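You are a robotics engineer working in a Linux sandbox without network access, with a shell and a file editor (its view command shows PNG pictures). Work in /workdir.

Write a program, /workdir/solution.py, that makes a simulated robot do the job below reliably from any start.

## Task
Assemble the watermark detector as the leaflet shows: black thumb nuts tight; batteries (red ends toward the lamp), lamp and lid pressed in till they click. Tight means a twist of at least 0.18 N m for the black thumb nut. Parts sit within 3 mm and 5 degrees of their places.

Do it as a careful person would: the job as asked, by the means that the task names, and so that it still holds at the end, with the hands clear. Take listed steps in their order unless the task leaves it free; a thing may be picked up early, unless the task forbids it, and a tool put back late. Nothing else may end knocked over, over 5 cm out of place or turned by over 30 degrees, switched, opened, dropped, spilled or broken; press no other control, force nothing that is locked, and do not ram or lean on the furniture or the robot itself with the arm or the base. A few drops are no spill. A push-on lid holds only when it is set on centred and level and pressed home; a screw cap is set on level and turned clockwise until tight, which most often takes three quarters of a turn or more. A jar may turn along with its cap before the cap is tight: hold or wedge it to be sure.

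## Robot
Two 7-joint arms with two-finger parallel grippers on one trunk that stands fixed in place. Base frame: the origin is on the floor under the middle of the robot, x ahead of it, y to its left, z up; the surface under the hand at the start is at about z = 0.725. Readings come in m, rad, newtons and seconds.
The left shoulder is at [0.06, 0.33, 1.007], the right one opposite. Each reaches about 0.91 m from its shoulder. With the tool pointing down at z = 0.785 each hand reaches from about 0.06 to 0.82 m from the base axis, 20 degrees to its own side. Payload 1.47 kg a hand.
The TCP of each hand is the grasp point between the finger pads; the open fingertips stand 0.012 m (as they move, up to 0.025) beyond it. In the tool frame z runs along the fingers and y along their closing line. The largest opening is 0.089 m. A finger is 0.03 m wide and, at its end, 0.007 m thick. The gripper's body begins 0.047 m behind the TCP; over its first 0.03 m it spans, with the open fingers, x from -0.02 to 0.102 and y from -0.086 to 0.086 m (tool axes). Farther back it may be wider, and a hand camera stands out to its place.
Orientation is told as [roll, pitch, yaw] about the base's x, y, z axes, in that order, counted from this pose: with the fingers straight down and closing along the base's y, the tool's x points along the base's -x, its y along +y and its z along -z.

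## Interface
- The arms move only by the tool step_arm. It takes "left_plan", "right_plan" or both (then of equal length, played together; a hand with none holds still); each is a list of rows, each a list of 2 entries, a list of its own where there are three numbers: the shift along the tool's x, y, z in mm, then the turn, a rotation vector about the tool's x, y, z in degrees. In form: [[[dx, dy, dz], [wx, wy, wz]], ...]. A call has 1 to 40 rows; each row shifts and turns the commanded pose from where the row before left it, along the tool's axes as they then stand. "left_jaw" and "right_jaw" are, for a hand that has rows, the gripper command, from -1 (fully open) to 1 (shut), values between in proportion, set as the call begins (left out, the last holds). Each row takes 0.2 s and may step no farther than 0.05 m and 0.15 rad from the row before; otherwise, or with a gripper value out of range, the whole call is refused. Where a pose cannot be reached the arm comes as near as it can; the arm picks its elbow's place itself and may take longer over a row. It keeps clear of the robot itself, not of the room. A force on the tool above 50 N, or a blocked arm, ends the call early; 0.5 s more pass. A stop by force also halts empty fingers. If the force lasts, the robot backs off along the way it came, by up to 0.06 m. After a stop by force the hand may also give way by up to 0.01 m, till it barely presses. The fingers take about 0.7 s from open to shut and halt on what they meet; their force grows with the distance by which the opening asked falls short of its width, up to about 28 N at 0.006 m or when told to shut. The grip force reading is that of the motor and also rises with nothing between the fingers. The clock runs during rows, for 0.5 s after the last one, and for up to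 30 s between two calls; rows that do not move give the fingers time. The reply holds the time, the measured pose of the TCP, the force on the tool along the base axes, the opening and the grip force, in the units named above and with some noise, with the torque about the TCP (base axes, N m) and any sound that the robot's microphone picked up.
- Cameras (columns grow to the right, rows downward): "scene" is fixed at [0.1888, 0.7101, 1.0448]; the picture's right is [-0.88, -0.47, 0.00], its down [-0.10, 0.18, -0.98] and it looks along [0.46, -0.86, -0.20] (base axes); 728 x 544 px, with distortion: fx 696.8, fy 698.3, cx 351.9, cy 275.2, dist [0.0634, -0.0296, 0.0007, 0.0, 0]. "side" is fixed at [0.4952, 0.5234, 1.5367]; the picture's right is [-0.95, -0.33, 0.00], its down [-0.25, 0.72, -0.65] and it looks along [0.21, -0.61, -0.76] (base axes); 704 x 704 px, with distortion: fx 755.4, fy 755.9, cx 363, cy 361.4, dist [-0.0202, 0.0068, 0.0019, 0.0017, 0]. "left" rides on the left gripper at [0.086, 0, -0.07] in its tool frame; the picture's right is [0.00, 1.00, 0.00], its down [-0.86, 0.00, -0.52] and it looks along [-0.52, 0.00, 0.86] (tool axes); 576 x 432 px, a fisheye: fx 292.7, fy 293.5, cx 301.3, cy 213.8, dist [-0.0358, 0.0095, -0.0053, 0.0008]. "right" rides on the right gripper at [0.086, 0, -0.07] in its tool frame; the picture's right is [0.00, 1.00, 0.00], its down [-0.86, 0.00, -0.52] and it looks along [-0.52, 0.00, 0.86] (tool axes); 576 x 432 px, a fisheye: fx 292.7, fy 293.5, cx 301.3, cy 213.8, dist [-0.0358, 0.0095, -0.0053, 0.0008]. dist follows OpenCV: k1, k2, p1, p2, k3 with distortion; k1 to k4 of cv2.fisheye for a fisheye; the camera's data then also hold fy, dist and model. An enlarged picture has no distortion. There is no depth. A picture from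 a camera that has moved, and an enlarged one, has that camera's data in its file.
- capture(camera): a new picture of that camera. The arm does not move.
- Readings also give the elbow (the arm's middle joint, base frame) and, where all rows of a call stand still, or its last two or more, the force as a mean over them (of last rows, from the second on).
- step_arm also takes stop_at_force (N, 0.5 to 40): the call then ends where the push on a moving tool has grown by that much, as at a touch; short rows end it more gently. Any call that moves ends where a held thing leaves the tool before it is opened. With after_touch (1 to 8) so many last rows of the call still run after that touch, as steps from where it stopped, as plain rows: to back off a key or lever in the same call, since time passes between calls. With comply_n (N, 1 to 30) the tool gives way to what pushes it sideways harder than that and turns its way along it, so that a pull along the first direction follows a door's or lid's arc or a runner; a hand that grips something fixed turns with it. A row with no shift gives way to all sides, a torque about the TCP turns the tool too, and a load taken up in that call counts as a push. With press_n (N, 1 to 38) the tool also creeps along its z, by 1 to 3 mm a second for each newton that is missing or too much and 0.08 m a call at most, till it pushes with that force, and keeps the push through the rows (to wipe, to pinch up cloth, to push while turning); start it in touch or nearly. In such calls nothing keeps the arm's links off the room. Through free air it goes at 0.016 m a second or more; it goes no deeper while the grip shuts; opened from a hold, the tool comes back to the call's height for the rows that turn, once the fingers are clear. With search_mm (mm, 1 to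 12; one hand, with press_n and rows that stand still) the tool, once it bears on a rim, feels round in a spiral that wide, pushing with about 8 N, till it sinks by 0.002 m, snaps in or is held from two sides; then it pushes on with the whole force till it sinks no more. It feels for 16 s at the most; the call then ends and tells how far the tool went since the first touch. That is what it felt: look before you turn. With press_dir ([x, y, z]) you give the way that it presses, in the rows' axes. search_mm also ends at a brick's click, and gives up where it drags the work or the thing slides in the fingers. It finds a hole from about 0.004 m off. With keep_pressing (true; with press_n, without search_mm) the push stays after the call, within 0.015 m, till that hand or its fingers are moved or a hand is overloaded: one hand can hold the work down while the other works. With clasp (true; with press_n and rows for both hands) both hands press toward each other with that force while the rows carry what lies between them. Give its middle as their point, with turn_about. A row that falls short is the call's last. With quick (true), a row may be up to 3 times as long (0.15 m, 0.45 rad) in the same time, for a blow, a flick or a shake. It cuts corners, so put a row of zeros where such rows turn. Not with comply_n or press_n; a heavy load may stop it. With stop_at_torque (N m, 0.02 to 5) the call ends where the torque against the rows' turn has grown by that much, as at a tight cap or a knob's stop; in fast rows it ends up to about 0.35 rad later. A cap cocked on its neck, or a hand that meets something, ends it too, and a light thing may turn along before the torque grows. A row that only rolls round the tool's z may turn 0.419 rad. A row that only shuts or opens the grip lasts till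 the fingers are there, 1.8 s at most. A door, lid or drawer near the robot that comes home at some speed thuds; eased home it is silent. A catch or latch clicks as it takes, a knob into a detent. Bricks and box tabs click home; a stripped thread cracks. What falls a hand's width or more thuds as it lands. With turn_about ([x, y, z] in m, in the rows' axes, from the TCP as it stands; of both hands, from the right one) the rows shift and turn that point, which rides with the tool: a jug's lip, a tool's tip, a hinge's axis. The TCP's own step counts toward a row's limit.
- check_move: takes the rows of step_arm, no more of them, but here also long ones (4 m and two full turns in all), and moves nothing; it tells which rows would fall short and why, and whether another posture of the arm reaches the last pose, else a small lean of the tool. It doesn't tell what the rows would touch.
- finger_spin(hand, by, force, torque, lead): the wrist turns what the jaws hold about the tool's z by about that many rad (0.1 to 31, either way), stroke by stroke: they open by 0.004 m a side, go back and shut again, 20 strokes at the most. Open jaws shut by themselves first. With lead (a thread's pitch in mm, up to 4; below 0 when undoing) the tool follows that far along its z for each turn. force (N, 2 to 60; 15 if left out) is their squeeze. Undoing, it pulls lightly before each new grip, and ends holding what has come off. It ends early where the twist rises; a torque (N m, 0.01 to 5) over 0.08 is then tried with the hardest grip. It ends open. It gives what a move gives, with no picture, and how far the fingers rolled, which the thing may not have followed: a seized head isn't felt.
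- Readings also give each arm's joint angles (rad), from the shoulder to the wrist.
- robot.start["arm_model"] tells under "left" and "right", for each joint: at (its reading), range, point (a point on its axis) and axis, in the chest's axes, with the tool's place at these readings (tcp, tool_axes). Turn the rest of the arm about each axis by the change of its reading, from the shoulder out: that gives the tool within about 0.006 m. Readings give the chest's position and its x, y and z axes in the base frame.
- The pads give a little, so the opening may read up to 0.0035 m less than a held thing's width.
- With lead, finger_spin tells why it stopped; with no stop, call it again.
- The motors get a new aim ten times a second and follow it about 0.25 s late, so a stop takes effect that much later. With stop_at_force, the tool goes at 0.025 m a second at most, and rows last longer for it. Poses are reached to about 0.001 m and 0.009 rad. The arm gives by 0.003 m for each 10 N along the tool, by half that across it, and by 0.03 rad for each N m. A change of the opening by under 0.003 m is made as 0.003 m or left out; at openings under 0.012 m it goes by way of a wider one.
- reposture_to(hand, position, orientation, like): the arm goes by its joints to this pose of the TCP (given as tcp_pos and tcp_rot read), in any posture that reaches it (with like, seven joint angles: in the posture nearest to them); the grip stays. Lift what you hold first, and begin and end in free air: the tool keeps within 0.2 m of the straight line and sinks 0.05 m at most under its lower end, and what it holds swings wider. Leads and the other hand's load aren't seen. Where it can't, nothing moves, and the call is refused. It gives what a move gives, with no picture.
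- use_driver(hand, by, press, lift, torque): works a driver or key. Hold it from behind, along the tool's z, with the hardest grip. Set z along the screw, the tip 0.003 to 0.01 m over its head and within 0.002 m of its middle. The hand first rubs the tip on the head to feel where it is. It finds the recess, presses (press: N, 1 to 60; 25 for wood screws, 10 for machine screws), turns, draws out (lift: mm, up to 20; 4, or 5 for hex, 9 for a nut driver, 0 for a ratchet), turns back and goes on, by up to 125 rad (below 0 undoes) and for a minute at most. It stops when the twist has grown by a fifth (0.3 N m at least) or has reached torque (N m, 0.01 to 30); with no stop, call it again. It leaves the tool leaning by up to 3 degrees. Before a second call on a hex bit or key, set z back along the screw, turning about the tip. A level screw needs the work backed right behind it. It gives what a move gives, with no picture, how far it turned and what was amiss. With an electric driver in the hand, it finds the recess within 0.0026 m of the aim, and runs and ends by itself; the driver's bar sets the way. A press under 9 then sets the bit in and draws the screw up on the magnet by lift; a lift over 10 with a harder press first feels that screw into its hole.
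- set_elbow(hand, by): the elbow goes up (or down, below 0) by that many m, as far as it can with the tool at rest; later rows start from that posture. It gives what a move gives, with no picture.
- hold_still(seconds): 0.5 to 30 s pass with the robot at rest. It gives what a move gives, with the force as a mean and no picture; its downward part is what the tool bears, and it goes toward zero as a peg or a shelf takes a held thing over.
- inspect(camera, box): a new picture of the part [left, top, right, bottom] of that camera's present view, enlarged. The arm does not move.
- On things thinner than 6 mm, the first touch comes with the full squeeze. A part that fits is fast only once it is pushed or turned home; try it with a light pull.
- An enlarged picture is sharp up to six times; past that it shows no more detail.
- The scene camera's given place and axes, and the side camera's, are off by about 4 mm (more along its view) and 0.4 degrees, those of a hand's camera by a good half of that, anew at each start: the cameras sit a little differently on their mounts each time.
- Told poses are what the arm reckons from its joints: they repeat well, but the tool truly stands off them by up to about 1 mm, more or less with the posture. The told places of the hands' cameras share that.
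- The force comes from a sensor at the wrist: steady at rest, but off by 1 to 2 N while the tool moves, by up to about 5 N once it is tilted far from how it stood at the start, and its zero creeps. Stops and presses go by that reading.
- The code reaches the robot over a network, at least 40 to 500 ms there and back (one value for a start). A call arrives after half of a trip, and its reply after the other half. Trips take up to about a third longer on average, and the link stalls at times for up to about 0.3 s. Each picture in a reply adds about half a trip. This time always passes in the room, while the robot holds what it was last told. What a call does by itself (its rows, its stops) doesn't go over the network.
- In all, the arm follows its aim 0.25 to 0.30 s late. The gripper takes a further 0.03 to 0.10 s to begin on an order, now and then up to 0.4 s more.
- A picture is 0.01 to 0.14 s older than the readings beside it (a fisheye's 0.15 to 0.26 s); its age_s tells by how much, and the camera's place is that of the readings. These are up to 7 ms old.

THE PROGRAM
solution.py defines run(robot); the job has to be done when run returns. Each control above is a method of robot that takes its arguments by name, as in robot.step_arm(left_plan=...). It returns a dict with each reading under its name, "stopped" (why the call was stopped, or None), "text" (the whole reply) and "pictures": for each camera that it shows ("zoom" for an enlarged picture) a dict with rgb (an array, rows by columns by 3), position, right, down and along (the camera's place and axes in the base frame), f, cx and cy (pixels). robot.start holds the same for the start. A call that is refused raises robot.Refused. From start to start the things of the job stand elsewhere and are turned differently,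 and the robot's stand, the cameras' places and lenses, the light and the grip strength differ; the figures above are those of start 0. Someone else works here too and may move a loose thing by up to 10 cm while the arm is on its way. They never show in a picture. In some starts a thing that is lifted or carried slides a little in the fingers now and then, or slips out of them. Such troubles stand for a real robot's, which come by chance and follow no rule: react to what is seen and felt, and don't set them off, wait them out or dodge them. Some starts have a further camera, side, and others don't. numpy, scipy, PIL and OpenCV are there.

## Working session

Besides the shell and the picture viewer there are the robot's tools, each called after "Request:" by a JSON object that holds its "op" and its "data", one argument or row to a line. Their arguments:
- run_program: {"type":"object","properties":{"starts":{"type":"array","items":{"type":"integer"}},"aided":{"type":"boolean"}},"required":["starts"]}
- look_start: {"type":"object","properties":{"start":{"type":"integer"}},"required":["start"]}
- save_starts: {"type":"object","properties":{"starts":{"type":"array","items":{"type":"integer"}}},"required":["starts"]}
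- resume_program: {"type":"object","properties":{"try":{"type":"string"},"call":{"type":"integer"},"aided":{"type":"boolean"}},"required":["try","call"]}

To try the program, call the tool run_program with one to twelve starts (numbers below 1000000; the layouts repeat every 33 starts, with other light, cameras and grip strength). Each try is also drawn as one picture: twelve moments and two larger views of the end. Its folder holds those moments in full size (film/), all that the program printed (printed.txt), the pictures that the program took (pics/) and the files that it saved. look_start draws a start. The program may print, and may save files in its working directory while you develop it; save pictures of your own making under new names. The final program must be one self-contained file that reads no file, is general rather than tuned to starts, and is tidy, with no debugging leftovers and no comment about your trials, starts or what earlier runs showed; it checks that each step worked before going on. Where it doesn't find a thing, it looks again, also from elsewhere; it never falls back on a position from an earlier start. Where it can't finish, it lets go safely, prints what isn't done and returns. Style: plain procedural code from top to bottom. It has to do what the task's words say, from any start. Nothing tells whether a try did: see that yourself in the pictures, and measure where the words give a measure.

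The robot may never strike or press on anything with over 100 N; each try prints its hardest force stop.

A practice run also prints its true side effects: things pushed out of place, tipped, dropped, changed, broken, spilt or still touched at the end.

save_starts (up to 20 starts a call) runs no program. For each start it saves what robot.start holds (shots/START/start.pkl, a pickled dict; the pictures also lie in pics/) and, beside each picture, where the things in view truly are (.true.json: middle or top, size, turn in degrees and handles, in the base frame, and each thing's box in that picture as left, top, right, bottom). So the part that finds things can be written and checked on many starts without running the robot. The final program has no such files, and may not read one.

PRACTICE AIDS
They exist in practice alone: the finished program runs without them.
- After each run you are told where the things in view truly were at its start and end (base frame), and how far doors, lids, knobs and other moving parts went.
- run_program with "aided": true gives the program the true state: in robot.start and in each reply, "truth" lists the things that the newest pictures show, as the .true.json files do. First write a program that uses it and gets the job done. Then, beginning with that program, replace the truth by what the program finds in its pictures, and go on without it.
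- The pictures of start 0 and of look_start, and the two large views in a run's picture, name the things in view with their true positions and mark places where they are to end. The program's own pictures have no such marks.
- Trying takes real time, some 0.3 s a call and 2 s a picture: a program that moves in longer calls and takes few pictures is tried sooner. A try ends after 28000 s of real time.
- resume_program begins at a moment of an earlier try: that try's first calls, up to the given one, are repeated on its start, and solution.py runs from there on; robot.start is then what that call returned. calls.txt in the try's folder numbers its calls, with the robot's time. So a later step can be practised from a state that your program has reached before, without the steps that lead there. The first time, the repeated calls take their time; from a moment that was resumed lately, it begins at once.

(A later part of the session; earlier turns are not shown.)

```bash
cd /workdir; cat src/d_*.py
```

```text
# ---------------------------------------------------------------- moving

world = SimpleNamespace()
FINGERS_DOWN = np.diag([-1.0, 1.0, -1.0, 1.0])
SHOULDER = {"left": np.array([0.06, 0.33, 1.007]), "right": np.array([0.06, -0.33, 1.007])}
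UPPER_ARM, FOREARM, WRIST_OFFSET, WRIST_TO_TCP = 0.2977, 0.3512, 0.076, 0.247
WIDE_OPEN = 0.089
TRAVEL = TABLE + 0.15
STILL = [[0.0, 0.0, 0.0], [0.0, 0.0, 0.0]]
MAP_LOW, MAP_HIGH, MAP_STEP = np.array([0.25, -0.8]), np.array([1.1, 0.65]), 5 * MM
LEAFLET_TOP, LEAFLET_LEAN = TABLE + 0.28, 0.36
# Outer points of the hand with its fingers shut; the first three of each side go along as they open.
HULL = np.array([(x, y * s, z) for s in (-1, 1) for x, y, z in (
    (-15, 11, 22), (15, 11, 22), (0, 46, -50), (0, 0, 25), (-27, 52, -47), (27, 52, -47), (112, 22, -62),
    (112, 22, -104), (70, 22, -62), (-56, 20, -80), (-48, 52, -140), (48, 52, -140))]) * MM
SPREAD = np.array([(0, s * (k < 3) / 2, 0) for s in (-1, 1) for k in range(12)])


def tool(hand):
    roll, pitch, yaw = world.reading[hand + "_tcp_rot"]
    return pose(world.reading[hand + "_tcp_pos"], yaw, pitch, roll) @ FINGERS_DOWN


def opening(hand):
    return world.reading[hand + "_finger_gap"]


def last_joint(hand):
    """The wrist's roll, counted the way that tightens a nut."""
    return world.reading[hand + "_joint angles"][6] * (1 if hand == "right" else -1)


def wrist(hand, position, z):
    """With the elbow up: the arm's stretch as a share of its length, the tool's x where the last joint is in the
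    middle of its range, and how well that is defined. In line with the forearm, the wrist stays the right way up."""
    flange = position - WRIST_TO_TCP * z - SHOULDER[hand]
    forearm = unit(flange)
    for _ in range(3):
        ahead = forearm - dot(forearm, z) * z + 8 * np.maximum(dot(forearm, z) - 0.88, 0) * (UP - dot(UP, z) * z)
        line = flange - WRIST_OFFSET * unit(ahead)
        length = norm(line, axis=-1, keepdims=True)
        bend = 0.22 + np.arccos(np.clip((length ** 2 + FOREARM ** 2 - UPPER_ARM ** 2) / (2 * length * FOREARM), -1, 1))
        forearm = unit(line) * np.cos(bend) - unit(UP - dot(UP, unit(line)) * unit(line)) * np.sin(bend)
    return length[..., 0] / (UPPER_ARM + FOREARM), unit(ahead), norm(ahead, axis=-1)


def roll_of(hand, T):
    ahead = wrist(hand, T[..., :3, 3], T[..., :3, 2])[1]
    return np.arctan2(-dot(ahead, T[..., :3, 1]), dot(ahead, T[..., :3, 0]))[..., 0]


def rolled(hand, position, z, roll):
    """The tool pose at this place, pointing along z, with the last joint rolled so far."""
    ahead = wrist(hand, np.array(position), z)[1]
    x = ahead * np.cos(roll) + np.cross(z, ahead) * np.sin(roll)
    T = np.eye(4)
    T[:3] = np.stack([x, np.cross(z, x), z, position], 1)
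    return T


def leaflet_room(tools, gaps=WIDE_OPEN):
    """How far the hand stays in front of the leaflets at these tool poses and openings."""
    points = (HULL + np.multiply.outer(gaps, SPREAD)) @ tools[..., :3, :3].swapaxes(-1, -2) + tools[..., None, :3, 3]
    column = np.clip(((points[..., 1] - MAP_LOW[1]) / MAP_STEP).astype(int), 0, len(world.leaflets) - 1)
    room = world.leaflets[column] + LEAFLET_LEAN * (points[..., 2] - TABLE) - points[..., 0]
    return np.maximum(room, points[..., 2] - LEAFLET_TOP).min(-1)


def crowding(room, least):
    return np.where(room > least, np.exp(-np.maximum(room - least, 0) / (1.5 * least)), np.inf)


def strain(hand, T):
    """What it costs the arm to hold these tool poses: 0 at ease, infinite out of reach."""
    stretch, ahead, defined = wrist(hand, T[..., :3, 3], T[..., :3, 2])
    roll = np.arccos(np.clip(dot(ahead, T[..., :3, 0])[..., 0], -1, 1))
    out = T[..., :3, 3] - WRIST_TO_TCP * T[..., :3, 2] - SHOULDER[hand]
    across = np.arctan2(-out[..., 1] * np.sign(SHOULDER[hand][1]), out[..., 0])
    cost = np.maximum(stretch - 0.93, 0) * 25 + np.maximum(roll - 2.4, 0) * 3 + np.maximum(across - 0.6, 0) * 3
    return np.where((stretch < 0.985) & (roll < 2.85) & (defined > 0.3) & (across < 0.9), cost, np.inf)


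def straight(start, end, step, turn=0.1):
    """Poses at even steps from start to end."""
    by = untwist(inv(start) @ end)
    count = int(max(norm(by[:3]) / step, norm(by[3:]) / turn)) + 1
    return [start @ twist(by * (i + 1) / count) for i in range(count)]


def swing(hand, start, end, step):
    """Poses from start to end that turn the way round which the last joint allows."""
    first, last = last_joint(hand) + wrap(roll_of(hand, start) - last_joint(hand)), roll_of(hand, end)
    tilt = norm(end[:3, 2] - start[:3, 2])
    count = int(max(norm(end[:3, 3] - start[:3, 3]) / step, abs(last - first) / 0.12, tilt / 0.08)) + 1
    path = []
    for share in np.arange(1, count + 1) / count:
        between = start + (end - start) * share
        T = rolled(hand, between[:3, 3], unit(between[:3, 2]), first + (last - first) * share)
        path += straight(path[-1] if path else start, T, 0.048, 0.145)
    return path


def play(hand, path, gap=None, settle=0, **options):
    """Runs the hand along the poses; gap is the opening asked of the fingers. Tells whether it was stopped."""
    poses = [world.aim[hand]] + list(path)
    steps = [untwist(inv(a) @ b) for a, b in zip(poses, poses[1:])]
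    rows = [[(s[:3] / MM).tolist(), (s[3:] / DEG).tolist()] for s in steps] + [STILL] * settle
    if gap is not None:
        options[hand + "_jaw"] = float(np.clip(1 - 2 * gap / WIDE_OPEN, -1, 1))
    for first in range(0, len(rows), 40):
        try:
            world.reading = world.robot.step_arm(**{hand + "_plan": rows[first:first + 40]}, **options)
        except world.robot.Refused as refusal:
            raise Trouble(f"a move was refused ({refusal})")
        world.heard += [line for line in world.reading["text"].splitlines() if line.startswith("heard")]
        if world.reading["stopped"]:
            world.aim[hand] = tool(hand)
            return True
    world.aim[hand] = poses[-1]
    return False


def move(hand, target, step=0.03, **options):
    return play(hand, straight(world.aim[hand], target, step), **options)


def glide(hand, path, gap=None):
    """Runs through free air, where nothing should stop the hand, and comes to rest."""
    if play(hand, path, gap, settle=2):
        raise Trouble(f"the {hand} hand was stopped on its way ({world.reading['stopped']})")
    if norm(world.aim[hand][:3, 3] - tool(hand)[:3, 3]) > 2 * MM:
        world.aim[hand] = tool(hand)


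def rise(hand, height, gap=None):
    glide(hand, straight(world.aim[hand], shifted(world.aim[hand], UP * height), 0.012), gap)


def route(hand, target):
    """Up, across and down to the target; drawn back toward the robot where a leaflet is in the way."""
    start, step = world.aim[hand], 0.025 if world.held else 0.04
    near = untwist(inv(start) @ target)
    if norm(near[:2]) < 0.015 and norm(near[3:]) < 0.2:
        return straight(start, target, step / 2)
    first, last = (at_height(T, max(T[2, 3], TRAVEL)) for T in (start, target))
    for back in (0, 0.06, 0.12, 0.2):
        a, b = (shifted(T, (-np.clip(T[0, 3] - 0.5, 0, back), 0, 0)) for T in (first, last))
        across = swing(hand, a, b, step)
        if leaflet_room(np.array(across)).min() > 15 * MM:
            break
    if back:
        across = straight(first, a, step) + across + straight(b, last, step)
    return straight(start, first, step) + across + straight(last, target, step / 2)


def wound_up(hand):
    """The shoulder's first and third joints may turn against each other till one is at its end."""
    return np.abs(world.reading[hand + "_joint angles"])[[0, 2]].max() > 2.6


def unwind(hand):
    place = SHOULDER[hand] * [1, 0.85, 1] + [0.46, 0, 0]
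    glide(hand, route(hand, rolled(hand, place, -UP, np.clip(last_joint(hand), -2, 2))))
    try:
        world.reading = world.robot.set_elbow(hand=hand, by=0.2)
        like = np.array(world.reading[hand + "_joint angles"]) * [0, 0, 0, 1, 0, 1, 1]
        world.reading = world.robot.reposture_to(hand=hand, position=world.reading[hand + "_tcp_pos"],
                                                 orientation=world.reading[hand + "_tcp_rot"], like=like.tolist())
    except world.robot.Refused as refusal:
        print(f"The {hand} arm stays as it is: {refusal}")
    world.aim[hand] = tool(hand)


def travel(hand, target, gap=None):
    for last in (False, False, True):
        glide(hand, route(hand, target), gap)
        off = untwist(inv(tool(hand)) @ target)
        if wound_up(hand) and not last:
            unwind(hand)
        elif norm(off[:3]) < 4 * MM and norm(off[3:]) < 3 * DEG:
            return
        world.aim[hand] = tool(hand)
    raise Trouble(f"the {hand} hand did not get where it was sent")


def park(hand):
    place = np.array([0.36, 0.44 * np.sign(SHOULDER[hand][1]), TABLE + 0.27])
    if norm(world.aim[hand][:3, 3] - place) > 0.02:
        glide(hand, route(hand, rolled(hand, place, -UP, np.clip(last_joint(hand), -2, 2))))


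def use(hand):
    park("right" if hand == "left" else "left")
    world.active = hand


def home_in(hand, target, within=0.3 * MM, tries=6):
    """The joints stick and slip by about a millimetre: nudges the aim till the measured pose is on target."""
    for _ in range(tries):
        now = tool(hand)
        shift = target[:3, 3] - now[:3, 3]
        turn = Rotation.from_matrix(target[:3, :3] @ now[:3, :3].T).as_rotvec()
        if norm(shift[:2]) < within and abs(shift[2]) < 0.7 * MM and norm(turn) < 0.4 * DEG:
            return
        aim = shifted(world.aim[hand], shift * (1.0 if norm(shift) > 1.5 * MM else 0.7))
        aim[:3, :3] = Rotation.from_rotvec(0.8 * turn).as_matrix() @ aim[:3, :3]
        if move(hand, aim, 0.005, settle=1, stop_at_force=12):
            return


def lower(hand, by, force=5, step=0.002):
    """Goes straight down till it meets something; tells whether it did."""
    return move(hand, shifted(world.aim[hand], -UP * by), step, stop_at_force=force, settle=1)


def look(hand, point=None, radius=None):
    """A view from the hand's camera: all of it, or enlarged round the point."""
    if point is None:
        picture = world.robot.capture(camera=hand)["pictures"][hand]
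    else:
        camera = tool(hand) @ world.camera_in_tool[hand] @ world.mount[hand]
        lens = world.lens[hand]
        height, width = lens["rgb"].shape[:2]
        middle = pixels(SimpleNamespace(lens=lens, camera=camera), point)
        half = int(np.clip(lens["f"] * np.arctan2(radius, norm(point - camera[:3, 3])), 48, 170))
        u, v = (int(np.clip(m, half, size - half)) for m, size in zip(middle, (width, height)))
        picture = world.robot.inspect(camera=hand, box=[u - half, v - half, u + half, v + half])["pictures"]["zoom"]
    return make_view(picture, tool(hand), opening(hand), world.mount[hand], world.tint[hand])


def viewpoint(hand, point, distance, roll, tilt):
    """The tool pose, tilted away from the shoulder, from which the camera looks straight at the point."""
    z = unit((point - SHOULDER[hand]) * [1, 1, 0]) * np.sin(tilt) - UP * np.cos(tilt)
    T = rolled(hand, point - 0.1 * z, z, roll)
    return shifted(T, point - apply(T @ world.camera_in_tool[hand], UP * distance))


def viewpoints(hand, point, distance):
    """The poses from which the hand can look at the point, in the order of their roll."""
    for tilt in np.array([0, 12, 24]) * DEG:
        poses = np.array([viewpoint(hand, point, distance, roll, tilt) for roll in np.arange(-2.6, 2.61, 0.2)])
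        poses = poses[(strain(hand, poses) < 1.2) & (leaflet_room(poses) > 0.02) & (poses[:, 2, 3] > TABLE + 0.11)]
        if len(poses) > 14:
            break
    return poses
```

```bash
cd /workdir; cat src/e_*.py
```

```text
# ---------------------------------------------------------------- planning

# seat: the part's middle in the base's frame; rim: how far above its seat it may first touch something;
# rest: how far above its seat it stays until it is pressed or screwed home. All in millimetres.
Step = namedtuple("Step", "thing seat rim rest clicks")
STEPS = [
    Step(STAMP, (POCKET, 0, PLATE + 4), 16, 0, False),
    Step(BLOCK, (POCKET, 0, PLATE + 18), 8, 0, False),
    Step(FRAME, (POCKET, 0, PLATE + 31), 16, 0, False),
    Step(NUT, (POCKET, -POST, PLATE + 40.5), 10, 6, False),
    Step(NUT, (POCKET, POST, PLATE + 40.5), 10, 6, False),
    Step(FILTER, (SLOT, 0, PLATE + 21), 16, 0, False),
    Step(LAMP, (SOCKET, 0, PLATE + 16), 6, 1.3, True),
    Step(BATTERY, (TRAY, -9.5, PLATE + 7), 9, 4.6, True),
    Step(BATTERY, (TRAY, 9.5, PLATE + 7), 9, 4.6, True),
    Step(LID, (TRAY, 0, PLATE + 9.5), 14, 1.5, True),
]
TILTS = np.array([0, 15, -15, 30, -30, 45, 60]) * DEG
PAD = np.array([(x, 0, -z) for x in np.linspace(-15, 15, 16) for z in range(38)]) * MM
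CAMERA_AND_WRIST = [box((70, 112), (-22, 22), (-104, -62), "finger"), box((27, 90), (-9, 9), (-150, -85), "finger"),
                    box((-48, 48), (-52, 52), (-300, -130), "finger")]
# Where the fingers can take hold of the base: how far along it, the width there, and the height of their tips.
HANDLES = [(33, 54.8, PLATE + 5), (SOCKET, 36.8, PLATE + 1.8), (TRAY - 8, 40, PLATE + 1.8)]
# The axes along which a thing may be gripped, and what each costs; other things may be gripped along any.
GRIP_AXES = {FRAME.name: {0: 0}, NUT.name: {0: 0, 1: 0}, FILTER.name: {0: 2, 1: 0, 2: 0}, LAMP.name: {1: 0, 2: 0},
             BATTERY.name: {0: 0, 1: 2, 2: 2}}
# How far off their middle things may be gripped, in millimetres, and what each millimetre costs.
ASIDES = {FILTER.name: ((0, -6, 6, -12, 12), 0.03), BATTERY.name: ((0, -6, 6), 0.03), NUT.name: ((0, -4, -7), 0.25),
          FRAME.name: ((0, -16, 16, -32, 32), 0.08)}
ABOVE_SWITCH = box((-50, -29), (-48, -32), (PLATE, PLATE + 40), "red")
DETOUR, SLIDE, TURN_OVER = 3.0, 2.0, 30.0


def seat_of(step):
    return pose(np.array(step.seat) * MM)


def built(count):
    """The solids of the base with its first parts in, in the base's frame."""
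    return [(BASE.solids, np.eye(4))] + [(step.thing.solids, seat_of(step)) for step in STEPS[:count]]


def assembly(count):
    return [(solids, world.base @ T) for solids, T in built(count)]


def over_base(point):
    return np.all(np.abs(apply(inv(world.base), point)[:2]) < BASE.half[:2])


def off_seat(number, T):
    """The shift and the turn by which the part at T is off its seat."""
    step = STEPS[number]
    offs = [untwist(inv(world.base @ seat_of(step)) @ T @ turn) for turn in symmetries(step.thing)]
    return min(offs, key=lambda off: norm(off[3:])) * [1, 1, 1, step.thing is not BATTERY, 1, 1]


def surroundings(part=None):
    """What stands on the table apart from the base and this part."""
    return [(other.thing.solids, other.pose) for other in world.loose if other is not part] + world.stands


def clearance(tools, gaps, bodies):
    """The least distance between the hand, at each of these poses and openings, and the bodies."""
    room = np.full(len(tools), np.inf)
    near = [(s, T) for solids, T in bodies for s in solids if len(tools)
            and norm(tools[:, :2, 3] - apply(T, s.centre)[:2], axis=1).min() < 0.17 + norm(s.half)]
    if not near:
        return room
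    centres = np.array([apply(T, s.centre) for s, T in near])
    frames, halves = np.array([T[:3, :3] for _, T in near]), np.array([s.half for s, _ in near])
    gaps = np.broadcast_to(np.round(gaps, 4), room.shape)
    for gap in np.unique(gaps):
        hand = gripper(min(gap, WIDE_OPEN)) + CAMERA_AND_WRIST
        middle, half = np.array([s.centre for s in hand]).T, np.array([s.half for s in hand]).T
        chosen = np.flatnonzero(gaps == gap)
        for some in np.array_split(chosen, 1 + len(chosen) * len(centres) // 4000):
            R, p = tools[some, None, :3, :3], tools[some, None, :3, 3]
            theirs = frames.swapaxes(-1, -2) @ R
            mine = np.broadcast_to(np.eye(3), theirs.shape)
            crossed = np.cross(mine[..., None, :], theirs[..., None, :, :]).reshape(theirs.shape[:2] + (9, 3))
            axes = np.concatenate([mine, theirs, unit(crossed)], 2)
            apart = axes @ ((centres - p)[..., None, :] @ R).swapaxes(-1, -2) - axes @ middle
            extent = np.abs(axes @ theirs.swapaxes(-1, -2)) @ halves[..., None] + np.abs(axes) @ half
            room[some] = (np.abs(apart) - extent).max(2).min((1, 2))
    return room


def footprint(bodies):
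    """The map's cells that lie under the bodies."""
    grid = np.zeros(world.bare.shape, np.uint8)
    for solids, T in bodies:
        for s in solids:
            corners = apply(T, s.centre + s.half * np.array(list(product((-1, 1), repeat=3))))[:, :2]
            cells = np.round((corners - MAP_LOW) / MAP_STEP)[:, ::-1].astype(np.int32)
            cv2.fillConvexPoly(grid, cv2.convexHull(cells), 1)
    return grid > 0


def room_map(bodies):
    """For each cell of the map, the distance to the bodies, to anything unknown and to the table's edge."""
    in_front = MAP_LOW[0] + np.arange(len(world.bare))[:, None] * MAP_STEP < world.leaflets
    return distance_transform_edt((world.bare | world.covered) & in_front & ~footprint(bodies)) * MAP_STEP


def room_at(room, points):
    cells = np.clip(np.round((points[..., :2] - MAP_LOW) / MAP_STEP).astype(int), 0, np.array(room.shape) - 1)
    return room[cells[..., 0], cells[..., 1]]


def lean_cost(tools):
    """The fingers should close level, and neither the camera nor the wrist may come down to the table."""
    tilt, slant = np.arcsin(np.clip(tools[..., 2, 0], -1, 1)), np.abs(tools[..., 2, 1])
    fine = (slant < 0.6) & (tools[..., 2, 2] < 0) & (tilt > -33 * DEG) & (tilt < 63 * DEG)
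    return np.where(fine, (tilt / 0.6) ** 2 + (slant / 0.25) ** 2, np.inf)


def tips_over_table(tools, widths):
    up = tools[..., 2, :]
    return (up[..., 3] + up[..., 2] * reach_of_tips(widths) - np.abs(up[..., 0]) * 15 * MM
            - np.abs(up[..., 1]) * (widths / 2 + 13 * MM) - TABLE)


def holds(thing, T):
    """Ways to grip the thing as it lies level at T: tool pose in its own frame, width and cost."""
    for k, cost in GRIP_AXES.get(thing.name, {0: 0, 1: 0, 2: 0}).items():
        if abs(T[2, k]) > 0.5:
            continue
        width, height, depths, turns = 2 * thing.half[k], half_height(thing, T), (13, 10, 6.5, 3), (0, 180)
        if thing is NUT and abs(T[2, 2]) > 0.5:
            turns = [a + b for a in (0, 180) for b in range(0, 90, 15)]
        elif thing is NUT or (thing is BATTERY and k > 0 and abs(T[2, 0]) < 0.5):
            height, depths = 0, (6.5, 3, 1.6)  # lying on its side, it is touched at half its height only
        depths = [d * MM for d in depths if d * MM < T[2, 3] + height - TABLE - 0.9 * MM]
        asides, rate = ASIDES.get(thing.name, ((0, -9, 9), 0.25))
        for turn, tilt, depth, aside in product(turns, TILTS, depths, asides):
            hand = pose(yaw=np.arctan2(T[1, k], T[0, k]) + (turn - 90) * DEG, pitch=tilt) @ FINGERS_DOWN
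            pad = apply(hand, PAD + UP * reach_of_tips(width))
            lift = height - depth - pad[:, 2].min()
            middle = pad[pad[:, 2] + lift < height].mean(0)
            hand[:3, 3] = T[:3, 3] + [-middle[0], -middle[1], lift] + aside * MM * unit(hand[:3, 0] * [1, 1, 0])
            wanted = min(depths[0], (10 if thing in (NUT, BATTERY) else 13) * MM)
            yield inv(T) @ hand, width, cost + ((depth - wanted) / (6 * MM)) ** 2 + abs(aside) * rate


def bite(thing, grips, widths):
    """How far the pads reach over the thing; a round one is touched along its axis only."""
    body, grid = thing.solids[0], np.array(list(product(np.linspace(-1, 1, 5), repeat=3)))
    points = grid * thing.half if body.axis is None else body.centre + grid * body.half * np.eye(3)[body.axis]
    local = (points - grips[:, None, :3, 3]) @ grips[:, :3, :3]
    return np.minimum(15 * MM - np.abs(local[..., 0]), reach_of_tips(widths)[:, None] - local[..., 2]).max(1)


def grasps(thing, start, *goals):
    """The ways to grip the thing at start. They also serve to set it down at the goals, where the fingertips may come
    to the table a little before it does."""
    rows = [row for T in (start, *goals) for row in holds(thing, levelled(T))]
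    grip, width, cost = (np.array([row[k] for row in rows]) for k in range(3))
    grip = grip.reshape(-1, 4, 4)
    cost = np.where(bite(thing, grip, width) > 1.4 * MM, cost, np.inf)
    for T, least in [(start, 0.5)] + [(goal, -7) for goal in goals]:
        height = tips_over_table(T @ grip, width) / MM
        cost = cost + np.where(height > least, lean_cost(T @ grip) + 0.6 * np.maximum(0.5 - height, 0), np.inf)
    keep = np.unique(np.round(grip, 4) + 0.0, axis=0, return_index=True)[1] if rows else np.arange(0)
    keep = keep[np.isfinite(cost[keep])]
    return SimpleNamespace(grip=grip[keep], width=width[keep], cost=cost[keep])


def letting_go(width):
    return np.maximum(width + 6 * MM, 14 * MM)


def seatings(number, T):
    """The grasps of a part lying at T with which the fingers have room at its seat."""
    step = STEPS[number]
    key = (number, tuple(np.round(T[2, :3], 2)), round((T[2, 3] - TABLE) / MM))
    if key not in world.seatings:
        ways = grasps(step.thing, T)
        seats = seat_of(step) @ np.array(symmetries(step.thing))
        tools = seats[:, None] @ ways.grip
        lean = lean_cost(tools)
        i, j = np.nonzero((lean < (0.01 if step.thing is NUT else np.inf)) & (np.abs(tools[..., 2, 1]) < 0.1))
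        raised = pose(UP * (step.rest + (step.thing is BATTERY) * 1.8) * MM) @ tools[i, j]
        gaps = ways.width[j], letting_go(ways.width[j])
        room = np.minimum(*(clearance(raised, gap, built(number)) for gap in gaps))
        cost = ways.cost[j] + lean[i, j] + crowding(room, 0.8 * MM)
        i, j, cost = (x[np.isfinite(cost)] for x in (i, j, cost))
        world.seatings[key] = SimpleNamespace(grip=ways.grip[j], width=ways.width[j], seat=seats[i], cost=cost)
    return world.seatings[key]


def effort(tools, gaps=WIDE_OPEN):
    """For each hand, the cost of working at these tool poses and of coming down to them."""
    high = tools.copy()
    high[..., 2, 3] = TRAVEL
    room = leaflet_room(tools, gaps)
    crowded = crowding(room + 7 * MM, 8 * MM) * 1.8 + np.maximum(8 - room / MM, 0)
    return np.array([(strain(hand, tools) + strain(hand, high)) / 2 + crowded for hand in HANDS])


def picking_costs(T, ways, bodies):
    grips, index = np.unique(np.round(ways.grip, 6), axis=0, return_inverse=True)
    widths = np.zeros(len(grips))
    widths[index.ravel()] = ways.width
    tools, gaps = T @ grips, widths + 12 * MM
    return (effort(tools, gaps + 8 * MM) + crowding(clearance(tools, gaps, bodies), 2 * MM))[:, index.ravel()]


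def seating_effort(number, tools):
    """A nut is turned all the way round, so the hand needs room at every roll."""
    if STEPS[number].thing is NUT:
        return effort(tools) + crowding(leaflet_room(tools).min(-1, keepdims=True, initial=1), 8 * MM)
    return effort(tools)


def alike(tools, costs):
    """Of the tool poses that are turned alike, one for all, and for each hand the least of their costs."""
    _, first, group = np.unique(np.round(tools[:, :3, :3], 2) + 0.0, axis=0, return_index=True, return_inverse=True)
    least = np.full((2, len(first)), np.inf)
    np.minimum.at(least, (slice(None), group.ravel()), costs)
    return tools[first], least[:, None]


def cheapest(costs, ways, **more):
    """The best of the ways by its costs for each hand; the hand that is at work already is slightly preferred."""
    costs = costs + np.array([[0.2 * (hand != world.active)] for hand in HANDS])
    if not np.isfinite(costs).any():
        return None
    h, k = np.unravel_index(costs.argmin(), costs.shape)
    return SimpleNamespace(**{**{name: values[k] for name, values in vars(ways).items()}, **more,
                              "hand": HANDS[h], "cost": costs[h, k]})


def direct_way(number, part):
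    """How one hand can take the part to its seat; None if none can."""
    ways = seatings(number, part.pose)
    if not len(ways.cost):
        return None
    costs = ways.cost + picking_costs(part.pose, ways, surroundings(part) + assembly(number))
    return cheapest(costs + seating_effort(number, world.base @ ways.seat @ ways.grip), ways, part=part, goal=None)


def free_places(part, side):
    """Poses at which the part can be set down with this side up, those near the base and with much room first."""
    room = room_map(surroundings(part) + assembly(0))
    spots = MAP_LOW + np.argwhere(room > norm(part.thing.half) + 15 * MM) * MAP_STEP
    middle = (world.base[:2, 3] + [0.45, 0]) / 2
    costs = norm(spots - middle, axis=1) - 2 * np.minimum(room_at(room, spots), 0.075)
    chosen = []
    for spot in spots[np.argsort(costs)[:3000]]:
        if len(chosen) < 10 and all(norm(spot - other) > 0.05 for other in chosen):
            chosen.append(spot)
    if not chosen:
        raise Trouble(f"there is no free place for the {part.thing.name}")
    return np.array([pose(np.r_[spot, 0], yaw) @ side for spot in chosen for yaw in np.arange(0, 360, 20) * DEG])


def quarter_turns(thing, T):
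    """How many times the fingers have to turn the thing over till it stands as it will in its seat."""
    upright = max((T @ turn)[2, 2] for turn in symmetries(thing))
    return round(np.arccos(np.clip(upright, -1, 1)) / (np.pi / 2)) + (thing is LAMP and abs(T[2, 1]) > 0.7)


def onward(number, side):
    """The grasps that bring a part lying on this side nearer to its seat, with all that they cost each hand."""
    thing, ways = STEPS[number].thing, seatings(number, side)
    costs = ways.cost + seating_effort(number, world.base @ ways.seat @ ways.grip)
    if np.isfinite(costs).any():
        return [(ways, costs)]
    turns = quarter_turns(thing, side)
    nearer = [grasps(thing, side, other) for other in sides(thing) if quarter_turns(thing, other) == turns - 1]
    return [(ways, np.tile(ways.cost + TURN_OVER * turns, (2, 1))) for ways in nearer if len(ways.cost)]


def detour(number, part, side):
    """How one hand can set the part down on this side where a hand can take it further; None if none can."""
    first = grasps(part.thing, part.pose, side)
    if not len(first.cost):
        return None
    bodies, goals, after = surroundings(part) + assembly(number), free_places(part, side), onward(number, side)
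    picking = first.cost + picking_costs(part.pose, first, bodies)

    def roughly(ways, costs):
        grips, least = alike(ways.grip, costs)
        return (least + effort(goals[:, None] @ grips)).min((0, 2))

    rough = roughly(first, picking) + np.min([roughly(*way) for way in after] + [np.full(len(goals), np.inf)], 0)
    rough += np.arange(len(goals)) * 0.002
    options = []
    for k in np.argsort(rough)[:np.isfinite(rough).sum()]:
        way = cheapest(picking + picking_costs(goals[k], first, bodies), first, part=part, goal=goals[k])
        if way:
            way.cost += DETOUR + min((costs + picking_costs(goals[k], ways, bodies)).min() for ways, costs in after)
            options += [way] * int(way.cost < np.inf)
        if len(options) == 6:
            break
    return best_way(options)


def best_way(ways):
    return min((way for way in ways if way and way.cost < np.inf), key=lambda way: way.cost, default=None)


def choose(number, parts):
    """The best way to go on with this step, with one of these parts."""
    thing = STEPS[number].thing
    way = best_way(direct_way(number, part) for part in parts)
    if way and way.cost < DETOUR + 1:
        return way
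    return best_way([way] + [detour(number, part, side) for part in parts for side in sides(thing)
                             if quarter_turns(thing, side) <= max(quarter_turns(thing, part.pose), not way)])


def outlook(number, bases):
    """What the steps from this one on would cost with the base at each of these places."""
    total, parts = np.zeros(len(bases)), list(world.loose)
    for n, step in list(enumerate(STEPS))[number:]:
        k = next((k for k, part in enumerate(parts) if part.thing is step.thing), None)
        part = None if k is None else parts.pop(k)
        T = part.pose if part and len(seatings(n, part.pose).cost) else RESTINGS[step.thing.name][0]
        ways, possible = seatings(n, T), np.isfinite(total)
        picking = np.minimum(picking_costs(T, ways, surroundings(part)), DETOUR * (1 + (step.thing is FILTER)))
        tools, least = alike(ways.seat @ ways.grip, ways.cost + picking)
        total[possible] += (least + seating_effort(n, bases[possible, None] @ tools)).min((0, 2))
    return total


def between(start, end, share):
    return pose(start[:3, 3] + (end[:3, 3] - start[:3, 3]) * share,
                heading(start) + wrap(heading(end) - heading(start)) * share)


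def tips_at(point, yaw, tilt, gap, depth):
    """The tool pose at which the fingertips, up to this depth, are centred on the point and reach down to it."""
    hand = pose(yaw=yaw, pitch=tilt) @ FINGERS_DOWN
    pad = apply(hand, PAD + UP * reach_of_tips(gap))
    lowest = pad[pad[:, 2] < pad[:, 2].min() + depth]
    return shifted(hand, point - np.r_[lowest[:, :2].mean(0), lowest[:, 2].min()])


def shoving(number, part):
    """How the closed fingertips can push the part on: into its seat if it lies nearly there, else to where it has room.
    It is kept away from the switch. None if there is no way."""
    bodies, middle, off = surroundings(part) + assembly(number), part.pose[:3, 3], off_seat(number, part.pose)
    points = apply(part.pose, np.array(list(product(np.linspace(-1, 1, 7), repeat=3))) * part.thing.half)
    shifts = np.array([pose(yaw=heading(world.base) + turn)[:3, 0] * length * MM
                       for turn in np.arange(0, 360, 15) * DEG for length in (30, 50, 75, 100, 130, 160)])
    swept = points + shifts[:, None, None] * np.linspace(0, 1, 14)[:, None, None]
    room, on_top = (room_at(room_map(these), swept[:, -1]).min(1) for these in (bodies, []))
    costs = (60 * buried(swept, bodies + [([ABOVE_SWITCH], world.base)]).mean(2).max(1) + 10 * norm(shifts, axis=1)
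             + 0.15 * np.maximum(45 - room / MM, 0) + crowding(on_top, 10 * MM))
    if norm(off[:2]) < 12 * MM and norm(off[3:]) < 20 * DEG:
        inward = unit(np.array([off[4], -off[3]]) * 30 * MM - off[:2]) * max(norm(off[:2]), 2 * MM)
        shifts, costs = np.r_[shifts, [world.base[:3, :2] @ inward]], np.r_[costs, -10]
    rows = []
    for k in np.argsort(costs)[:40]:
        ahead = unit(shifts[k])
        path = points[np.abs((points - middle) @ np.cross(UP, ahead)) < 15.5 * MM]
        rear = ((path - middle) @ ahead).min()
        top = path[(path - middle) @ ahead < rear + 4 * MM, 2].max()
        for depth, spare, side, tilt in product((4, 7, 13), (11, 18), (-90, 90), TILTS[:5]):
            tips = np.r_[(middle + ahead * (rear - spare * MM))[:2], max(top - depth * MM, TABLE + MM)]
            start = tips_at(tips, np.arctan2(ahead[1], ahead[0]) + side * DEG, tilt, 0.0, 0.5 * MM)
            rows.append((start, shifts[k] + ahead * (5 + spare - 11) * MM, costs[k] + 8 / depth + 0.05 * spare))
    start, shift, cost = map(np.array, zip(*rows))
    tools = np.array([[shifted(T, by * share) for T, by in zip(start, shift)] for share in np.linspace(0, 1, 6)])
    room = np.min([clearance(at, 0.0, bodies) for at in tools]
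                  + [clearance(start, 0.0, [(part.thing.solids, part.pose)])], 0)
    cost += 3 * lean_cost(start) + crowding(room, MM)
    return cheapest(cost + effort(tools, 0.0).max(1), SimpleNamespace(start=start, shift=shift))


def handles(number):
    """The grasps of the base, in its own frame, with room for the fingers."""
    grip, width, cost = map(np.array, zip(*[
        (tips_at(np.array([along, 0, low]) * MM, side, tilt, width * MM, 5 * MM), width * MM,
         (tilt / 0.6) ** 2 + 0.5 * (low < PLATE + 3))
        for (along, width, low), side, tilt in product(HANDLES, (0, np.pi), TILTS[:5])]))
    cost += np.where(clearance(grip, width + 10 * MM, built(number)) > 0.5 * MM, 0, np.inf)
    return SimpleNamespace(grip=grip, width=width, cost=cost)


def better_place(number):
    """How to slide the base to where the remaining steps go better; None if it is best left where it is."""
    present = outlook(number, world.base[None])[0]
    if present < 2 * SLIDE + 0.5 * (len(STEPS) - number):
        return None
    offsets = np.array(list(product(np.arange(-0.16, 0.01, 0.02), np.arange(-0.12, 0.13, 0.02),
                                    np.arange(-90, 91, 15) * DEG)))
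    goals = np.array([pose(world.base[:3, 3] + [x, y, 0], heading(world.base) + turn) for x, y, turn in offsets])
    paths = np.array([[between(world.base, goal, share) for share in np.linspace(0, 1, 13)] for goal in goals])
    rim = BASE.edges[(BASE.edges[:, 14] == 0) & (BASE.edges[:, 2] < 5.5 * MM)][::4, :3] * [1.02, 1.04, 0]
    room = room_at(room_map(surroundings()), rim @ paths[..., :3, :3].swapaxes(-1, -2) + paths[..., None, :3, 3]).min(2)
    clear = room[:, 1:].min(1) >= np.clip(room[0, 0], MAP_STEP, 15 * MM)
    goals, paths, offsets, room = (x[clear] for x in (goals, paths, offsets, room))
    ways = handles(number)
    tools = paths[:, ::2, None] @ ways.grip
    sliding = ways.cost + effort(tools).max(2)
    sliding[np.array([np.abs(np.diff(roll_of(hand, tools), axis=1)).max(1) > 2 for hand in HANDS])] = np.inf
    costs = SLIDE + 15 * norm(offsets[:, :2], axis=1) + np.abs(offsets[:, 2]) + 0.5 * sliding.min((0, 2))
    costs += 40 * np.maximum(0.04 - room[:, -1], 0)
    some = np.flatnonzero(np.isfinite(costs))
    totals = np.full(len(goals), np.inf)
    totals[some] = costs[some] + outlook(number, goals[some])
    for k in np.argsort(totals)[:10]:
        crowded = clearance(tools[k].reshape(-1, 4, 4), np.tile(ways.width, 7) + 10 * MM, surroundings())
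        way = cheapest(sliding[:, k] + crowding(crowded.reshape(7, -1).min(0), 4 * MM), ways, goal=goals[k])
        if way and totals[k] < present:
            return way
    return None
```

```bash
cd /workdir; cat src/f_*.py
```

```text
# ---------------------------------------------------------------- finding

OVERVIEW = [("left", 0.46, 0.2), ("left", 0.66, 0.16), ("right", 0.66, -0.22), ("right", 0.46, -0.26)]
CLOSER_LOOKS = [("right", 0.45, -0.42), ("right", 0.7, -0.42), ("right", 0.7, -0.18), ("right", 0.45, -0.12),
                ("left", 0.45, 0.08), ("left", 0.7, 0.06), ("left", 0.72, 0.3), ("left", 0.45, 0.3)]
SURE, FAINT = 0.45, 0.3


def begin(robot):
    world.robot, world.reading, world.heard = robot, robot.start, []
    world.aim = {hand: tool(hand) for hand in HANDS}
    world.lens = {hand: robot.start["pictures"][hand] for hand in HANDS}
    world.camera_in_tool = {hand: inv(tool(hand)) @ camera_of(world.lens[hand]) for hand in HANDS}
    world.mount = {hand: np.eye(4) for hand in HANDS}
    world.base, world.held, world.active, world.placed, world.calibrated = None, None, HANDS[0], 0, []
    world.seatings, world.stands, world.loose, world.tint, world.last_seen = {}, [], [], {}, None
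    world.fastened, world.handled, world.dismissed, world.misses = set(), set(), [], 0
    world.bare, world.paper, world.covered = np.zeros((3, *np.round((MAP_HIGH - MAP_LOW) / MAP_STEP).astype(int)), bool)
    for hand in HANDS:
        view = make_view(world.lens[hand], tool(hand), opening(hand), np.eye(4))
        world.tint[hand] = view.table
        note_table(view)


def note_table(view):
    """Adds the view to the map of the bare table; the leaflets stand where that ends at white paper."""
    tint, shown = top_view(view, plane(TABLE, MAP_LOW, MAP_HIGH - MAP_STEP / 2, MAP_STEP))
    world.bare |= binary_opening(shown & (likeness(tint, COLOUR_INDEX["table"]) > 0.3))
    world.paper |= shown & (likeness(tint, COLOUR_INDEX["white"]) > 0.3)
    patches = label(binary_opening(world.bare | binary_erosion(world.covered, iterations=2), iterations=2))[0]
    table = patches == np.bincount(patches.ravel(), patches.ravel() > 0).argmax()
    ends = grey_closing(np.where(table.any(0), len(table) - table[::-1].argmax(0), 0), 7)
    papery = np.array([world.paper[end:end + 14, j].sum() > 2 and end > 0 for j, end in enumerate(ends)])
    papery = binary_opening(grey_closing(papery, 15), np.ones(15))
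    world.leaflets = minimum_filter1d(np.where(papery, MAP_LOW[0] + (ends - 1) * MAP_STEP, 9.0), 7)


def missing():
    """The things still needed whose place is not known."""
    things = [BASE] * (world.base is None) + [step.thing for step in STEPS[world.placed:]]
    for part in world.loose:
        things.pop(next(k for k, thing in enumerate(things) if thing is part.thing))
    return things


def is_among(thing, things):
    return any(thing is other for other in things)


def companions(thing, T):
    """What goes with the thing at T and hides some of it."""
    if thing is BASE:
        return [(solids, T @ seat) for solids, seat in built(world.placed)[1:]]
    return [(STANDS[thing.name], T)] if thing is FILTER and T[2, 2] > 0.99 and T[2, 3] < TABLE + 36 * MM else []


def laid(T, resting):
    """The resting pose at the place and heading of T."""
    return pose((T[0, 3], T[1, 3], 0), heading(T @ inv(resting))) @ resting


def recognise(thing, xy, view, restings):
    """The best fit of the thing, resting in one of these ways, near xy: its pose and score."""
    doubt, leeway = 0.015 * norm(view.camera[:3, 3] - np.r_[xy, TABLE]), (10, 10, 1.5, 0.3, 0.3, 10)
    best, found = -np.inf, (None, 0.0)
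    for resting in restings:
        for guess, _ in scan(thing, resting, xy, view, 12 * MM + 0.3 * thing.half.max()):
            others = companions(thing, guess)
            T, score = judge(thing, guess, [view], leeway, others)
            if 0.2 < score < 0.6:
                nearby = [shifted(guess, np.array([x, y, 0]) * MM) for x, y in product((-2, 2), repeat=2)]
                T, score = best_of([(T, score)] + [judge(thing, other, [view], leeway, others) for other in nearby])
            merit = score - 0.05 * ((T[2, 3] - resting[2, 3]) / doubt) ** 2 - 0.1 * (resting is not restings[0])
            if merit > best:
                best, found = merit, (laid(T, resting), score)
    return found


def fathom(thing, views, xy, known):
    """The best fit of a thing near xy that may lie any way up, on the table or on something else."""
    def resting_fit(guess, resting):
        T, score = judge(thing, guess, views, (10, 10, 0.5, 0.3, 0.3, 10), known)
        return laid(T, resting), score, 1.15

    def free_fit(guess):
        T, score = judge(thing, guess, views, (5, 5, 5, 10, 10, 10), known)
        level = on_table(thing, levelled(T))
        lies_flat = norm(T[2, :3] - level[2, :3]) < 4 * DEG and abs(T[2, 3] - level[2, 3]) < 2 * MM
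        return resting_fit(level, shifted(level, level[:3, 3] * [-1, -1, 0])) if lies_flat else (T, score, 1)

    def merit(found):
        T, score, bonus = found
        shown = sum(outline(thing, T, view, known).count for view in views)
        return score * bonus * shown ** 0.3 * np.exp(-5 * buried(apply(T, thing.edges[:, :3]), known).mean())

    middle = meeting_point(thing, views, xy, known)
    fits = [resting_fit(guess, resting) for resting in RESTINGS[thing.name] + distinct(thing, sides(thing))[1:]
            for guess, _ in scan(thing, resting, (xy + middle[:2]) / 2, views[0], 20 * MM)]
    ups = sorted(product(range(-2, 3), repeat=3), key=lambda up: (abs(up[1]), -np.abs(up).max() / (norm(up) + 0.1)))
    attitudes = [twist(np.r_[0, 0, middle[2], Rotation.align_vectors([UP], [up])[0].as_rotvec()])
                 for up in ups if np.abs(up).max() == 2]
    guesses = [guess for T in distinct(thing, attitudes) for guess in scan(thing, T, middle[:2], views[0], 12 * MM)]
    fits += [free_fit(fit(thing, guess, views, [], (8, 8, 8, 15, 15, 15), (6, 4, 3))[0])
             for guess, _ in sorted(guesses, key=lambda guess: -guess[1])[:20]]
    fits += [free_fit(T @ turn) for T, _, _ in sorted(fits, key=merit)[-2:] for turn in look_alikes(thing)]
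    return max(fits, key=merit, default=(None, 0.0))[:2]


def examine(hand, thing, xy, count):
    """Looks from two sides at a thing that has been out of control, with so many parts in the base; gives its pose and
    score."""
    point = np.r_[xy, TABLE + 25 * MM]
    targets, views = viewpoints(hand, point, 0.21), []
    if not len(targets):
        return None, 0.0
    calibrate(hand)
    rolls = roll_of(hand, targets)
    first = np.abs(rolls - last_joint(hand)).argmin()
    for target in targets[[first, np.abs(np.abs(rolls - rolls[first]) - 2).argmin()]]:
        travel(hand, target, WIDE_OPEN)
        views.append(look(hand, point, norm(thing.half) + 35 * MM))
    return fathom(thing, views, xy, surroundings() + assembly(count))


def remember(thing, T):
    bodies = [(thing.solids, T)]
    if thing is BASE:
        world.base = T
    else:
        world.loose.append(SimpleNamespace(thing=thing, pose=T))
    if thing.name in STANDS and np.allclose(T[2], RESTINGS[thing.name][0][2]):
        bodies.append((STANDS[thing.name], T))
        world.stands.append(bodies[-1])
    world.covered |= maximum_filter(footprint(bodies), 11 if thing is BASE else 7)


def look_for(hand, x, y, height, tilt=31 * DEG):
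    """Looks down on this part of the table for whatever is missing; each likely patch gets a closer look."""
    use(hand)
    target = viewpoint(hand, np.array([x, y, TABLE]), height, 0.0, tilt)
    while (strain(hand, target) > 1 or leaflet_room(target) < 0.02) and target[0, 3] > 0.35:
        target = shifted(target, (-0.02, 0, 0))
    travel(hand, target, None if world.held and world.held.hand == hand else WIDE_OPEN)
    view = look(hand)
    low, high = np.maximum(np.array([x, y]) - height, MAP_LOW), np.minimum(np.array([x, y]) + height, MAP_HIGH)
    things = {thing.name: thing for thing in missing()}
    for thing in [things[name] for name in things if name not in world.handled]:
        for xy in blobs(thing, view, low, high, [])[:4]:
            taken = [part.pose[:2, 3] for part in world.loose]
            taken += [] if world.base is None else [T[:2, 3] for _, T in assembly(world.placed)[1:]]
            if not is_among(thing, missing()) or any(norm(xy - other) < 15 * MM for other in taken):
                continue
            close = look(hand, np.r_[xy, TABLE + 15 * MM], norm(thing.half) + 25 * MM)
            T, score = recognise(thing, xy, close, RESTINGS[thing.name])
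            if score > SURE and all(norm(T[:2, 3] - other) > 13 * MM for other in taken):
                remember(thing, T)
    note_table(view)
    for thing in [things[name] for name in things if name in world.handled and world.base is not None]:
        for xy in blobs(thing, view, low, high, surroundings() + assembly(world.placed))[:2]:
            if is_among(thing, missing()) and sum(norm(xy - other) < 30 * MM for other in world.dismissed) < 2:
                T, score = examine(hand, thing, xy, world.placed)
                if score > SURE:
                    remember(thing, T)
                world.dismissed.append(xy)


def find(things):
    """Looks where something was last seen, then all over the table, until these things are found."""
    places = [place + (0.38,) for place in OVERVIEW] + [place + (0.28, 10 * DEG) for place in CLOSER_LOOKS]
    if world.last_seen is not None:
        x, y = world.last_seen[:2]
        places.sort(key=lambda place: (place[3] < 0.3, np.hypot(place[1] - x, place[2] - y)))
        hand = "left" if y > 0 else "right"
        places = [(hand, x + 0.02, y, 0.28), (hand, x, y, 0.28, 0.0)] + places
    world.dismissed = []
    for place in places:
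        if any(is_among(thing, missing()) for thing in things):
            look_for(*place)
    lacking = [thing.name for thing in things if is_among(thing, missing())]
    if lacking:
        world.handled |= set(lacking) - {BASE.name}
        raise Trouble("found no " + " and no ".join(lacking))


def fit_base(view, others):
    """Brings the base's pose up to date from a view of it."""
    guess = pose((world.base[0, 3], world.base[1, 3], TABLE), heading(world.base))
    T, share = fit(BASE, guess, [view], others, (3, 3, 0.4, 0.03, 0.03, 2))
    if share < 0.6:
        wider = fit(BASE, guess, [view], others, (10, 10, 0.4, 0.03, 0.03, 6), (9, 6, 3, 1.6, 0.9, 0.6))
        T, share = best_of([(T, share), wider])
    if share < 0.35:
        world.last_seen, world.base = world.base[:3, 3], None
        raise Trouble("the base is not where it was")
    world.base = T


def calibrate(hand):
    """Finds how the camera truly sits on the hand, from views of the base from several sides."""
    middle = apply(world.base, UP * PLATE * MM)
    targets = viewpoints(hand, middle, 0.24)
    if len(targets) < 8 or hand in world.calibrated:
        return
    use(hand)
    sights = []
    for target in targets[np.linspace(0, len(targets) - 1, 4).astype(int)][::1 if last_joint(hand) < 0 else -1]:
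        travel(hand, target, WIDE_OPEN)
        view = look(hand, middle, 0.11)
        guesses = [world.base] + [T for T, _ in scan(BASE, RESTINGS[BASE.name][0], middle[:2], view, 25 * MM)]
        T, share = best_of(fit(BASE, guess, [view], companions(BASE, guess), (10, 10, 10, 3, 3, 3),
                               (6, 3, 1.6, 0.9, 0.6, 0.6)) for guess in guesses)
        if share > 0.5:
            sights.append((view.told, inv(view.camera) @ T))
    if len(sights) < 4:
        world.last_seen, world.base = middle, None
        raise Trouble("the base is not where it was")

    def misses(x):
        base, scale = pose((x[6], x[7], TABLE), x[8]), np.repeat([0.4 * MM, 0.003], 3)
        rows = [untwist(inv(base) @ told @ twist(x[:6]) @ seen) / scale for told, seen in sights]
        return np.concatenate(rows + [x[:6] / np.repeat([4 * MM, 0.005], 3)])

    x = least_squares(misses, np.r_[np.zeros(6), world.base[:2, 3], heading(world.base)], loss="soft_l1", x_scale=MM).x
    world.mount[hand], world.base = twist(x[:6]), pose((x[6], x[7], TABLE), x[8])
    world.calibrated.append(hand)
```

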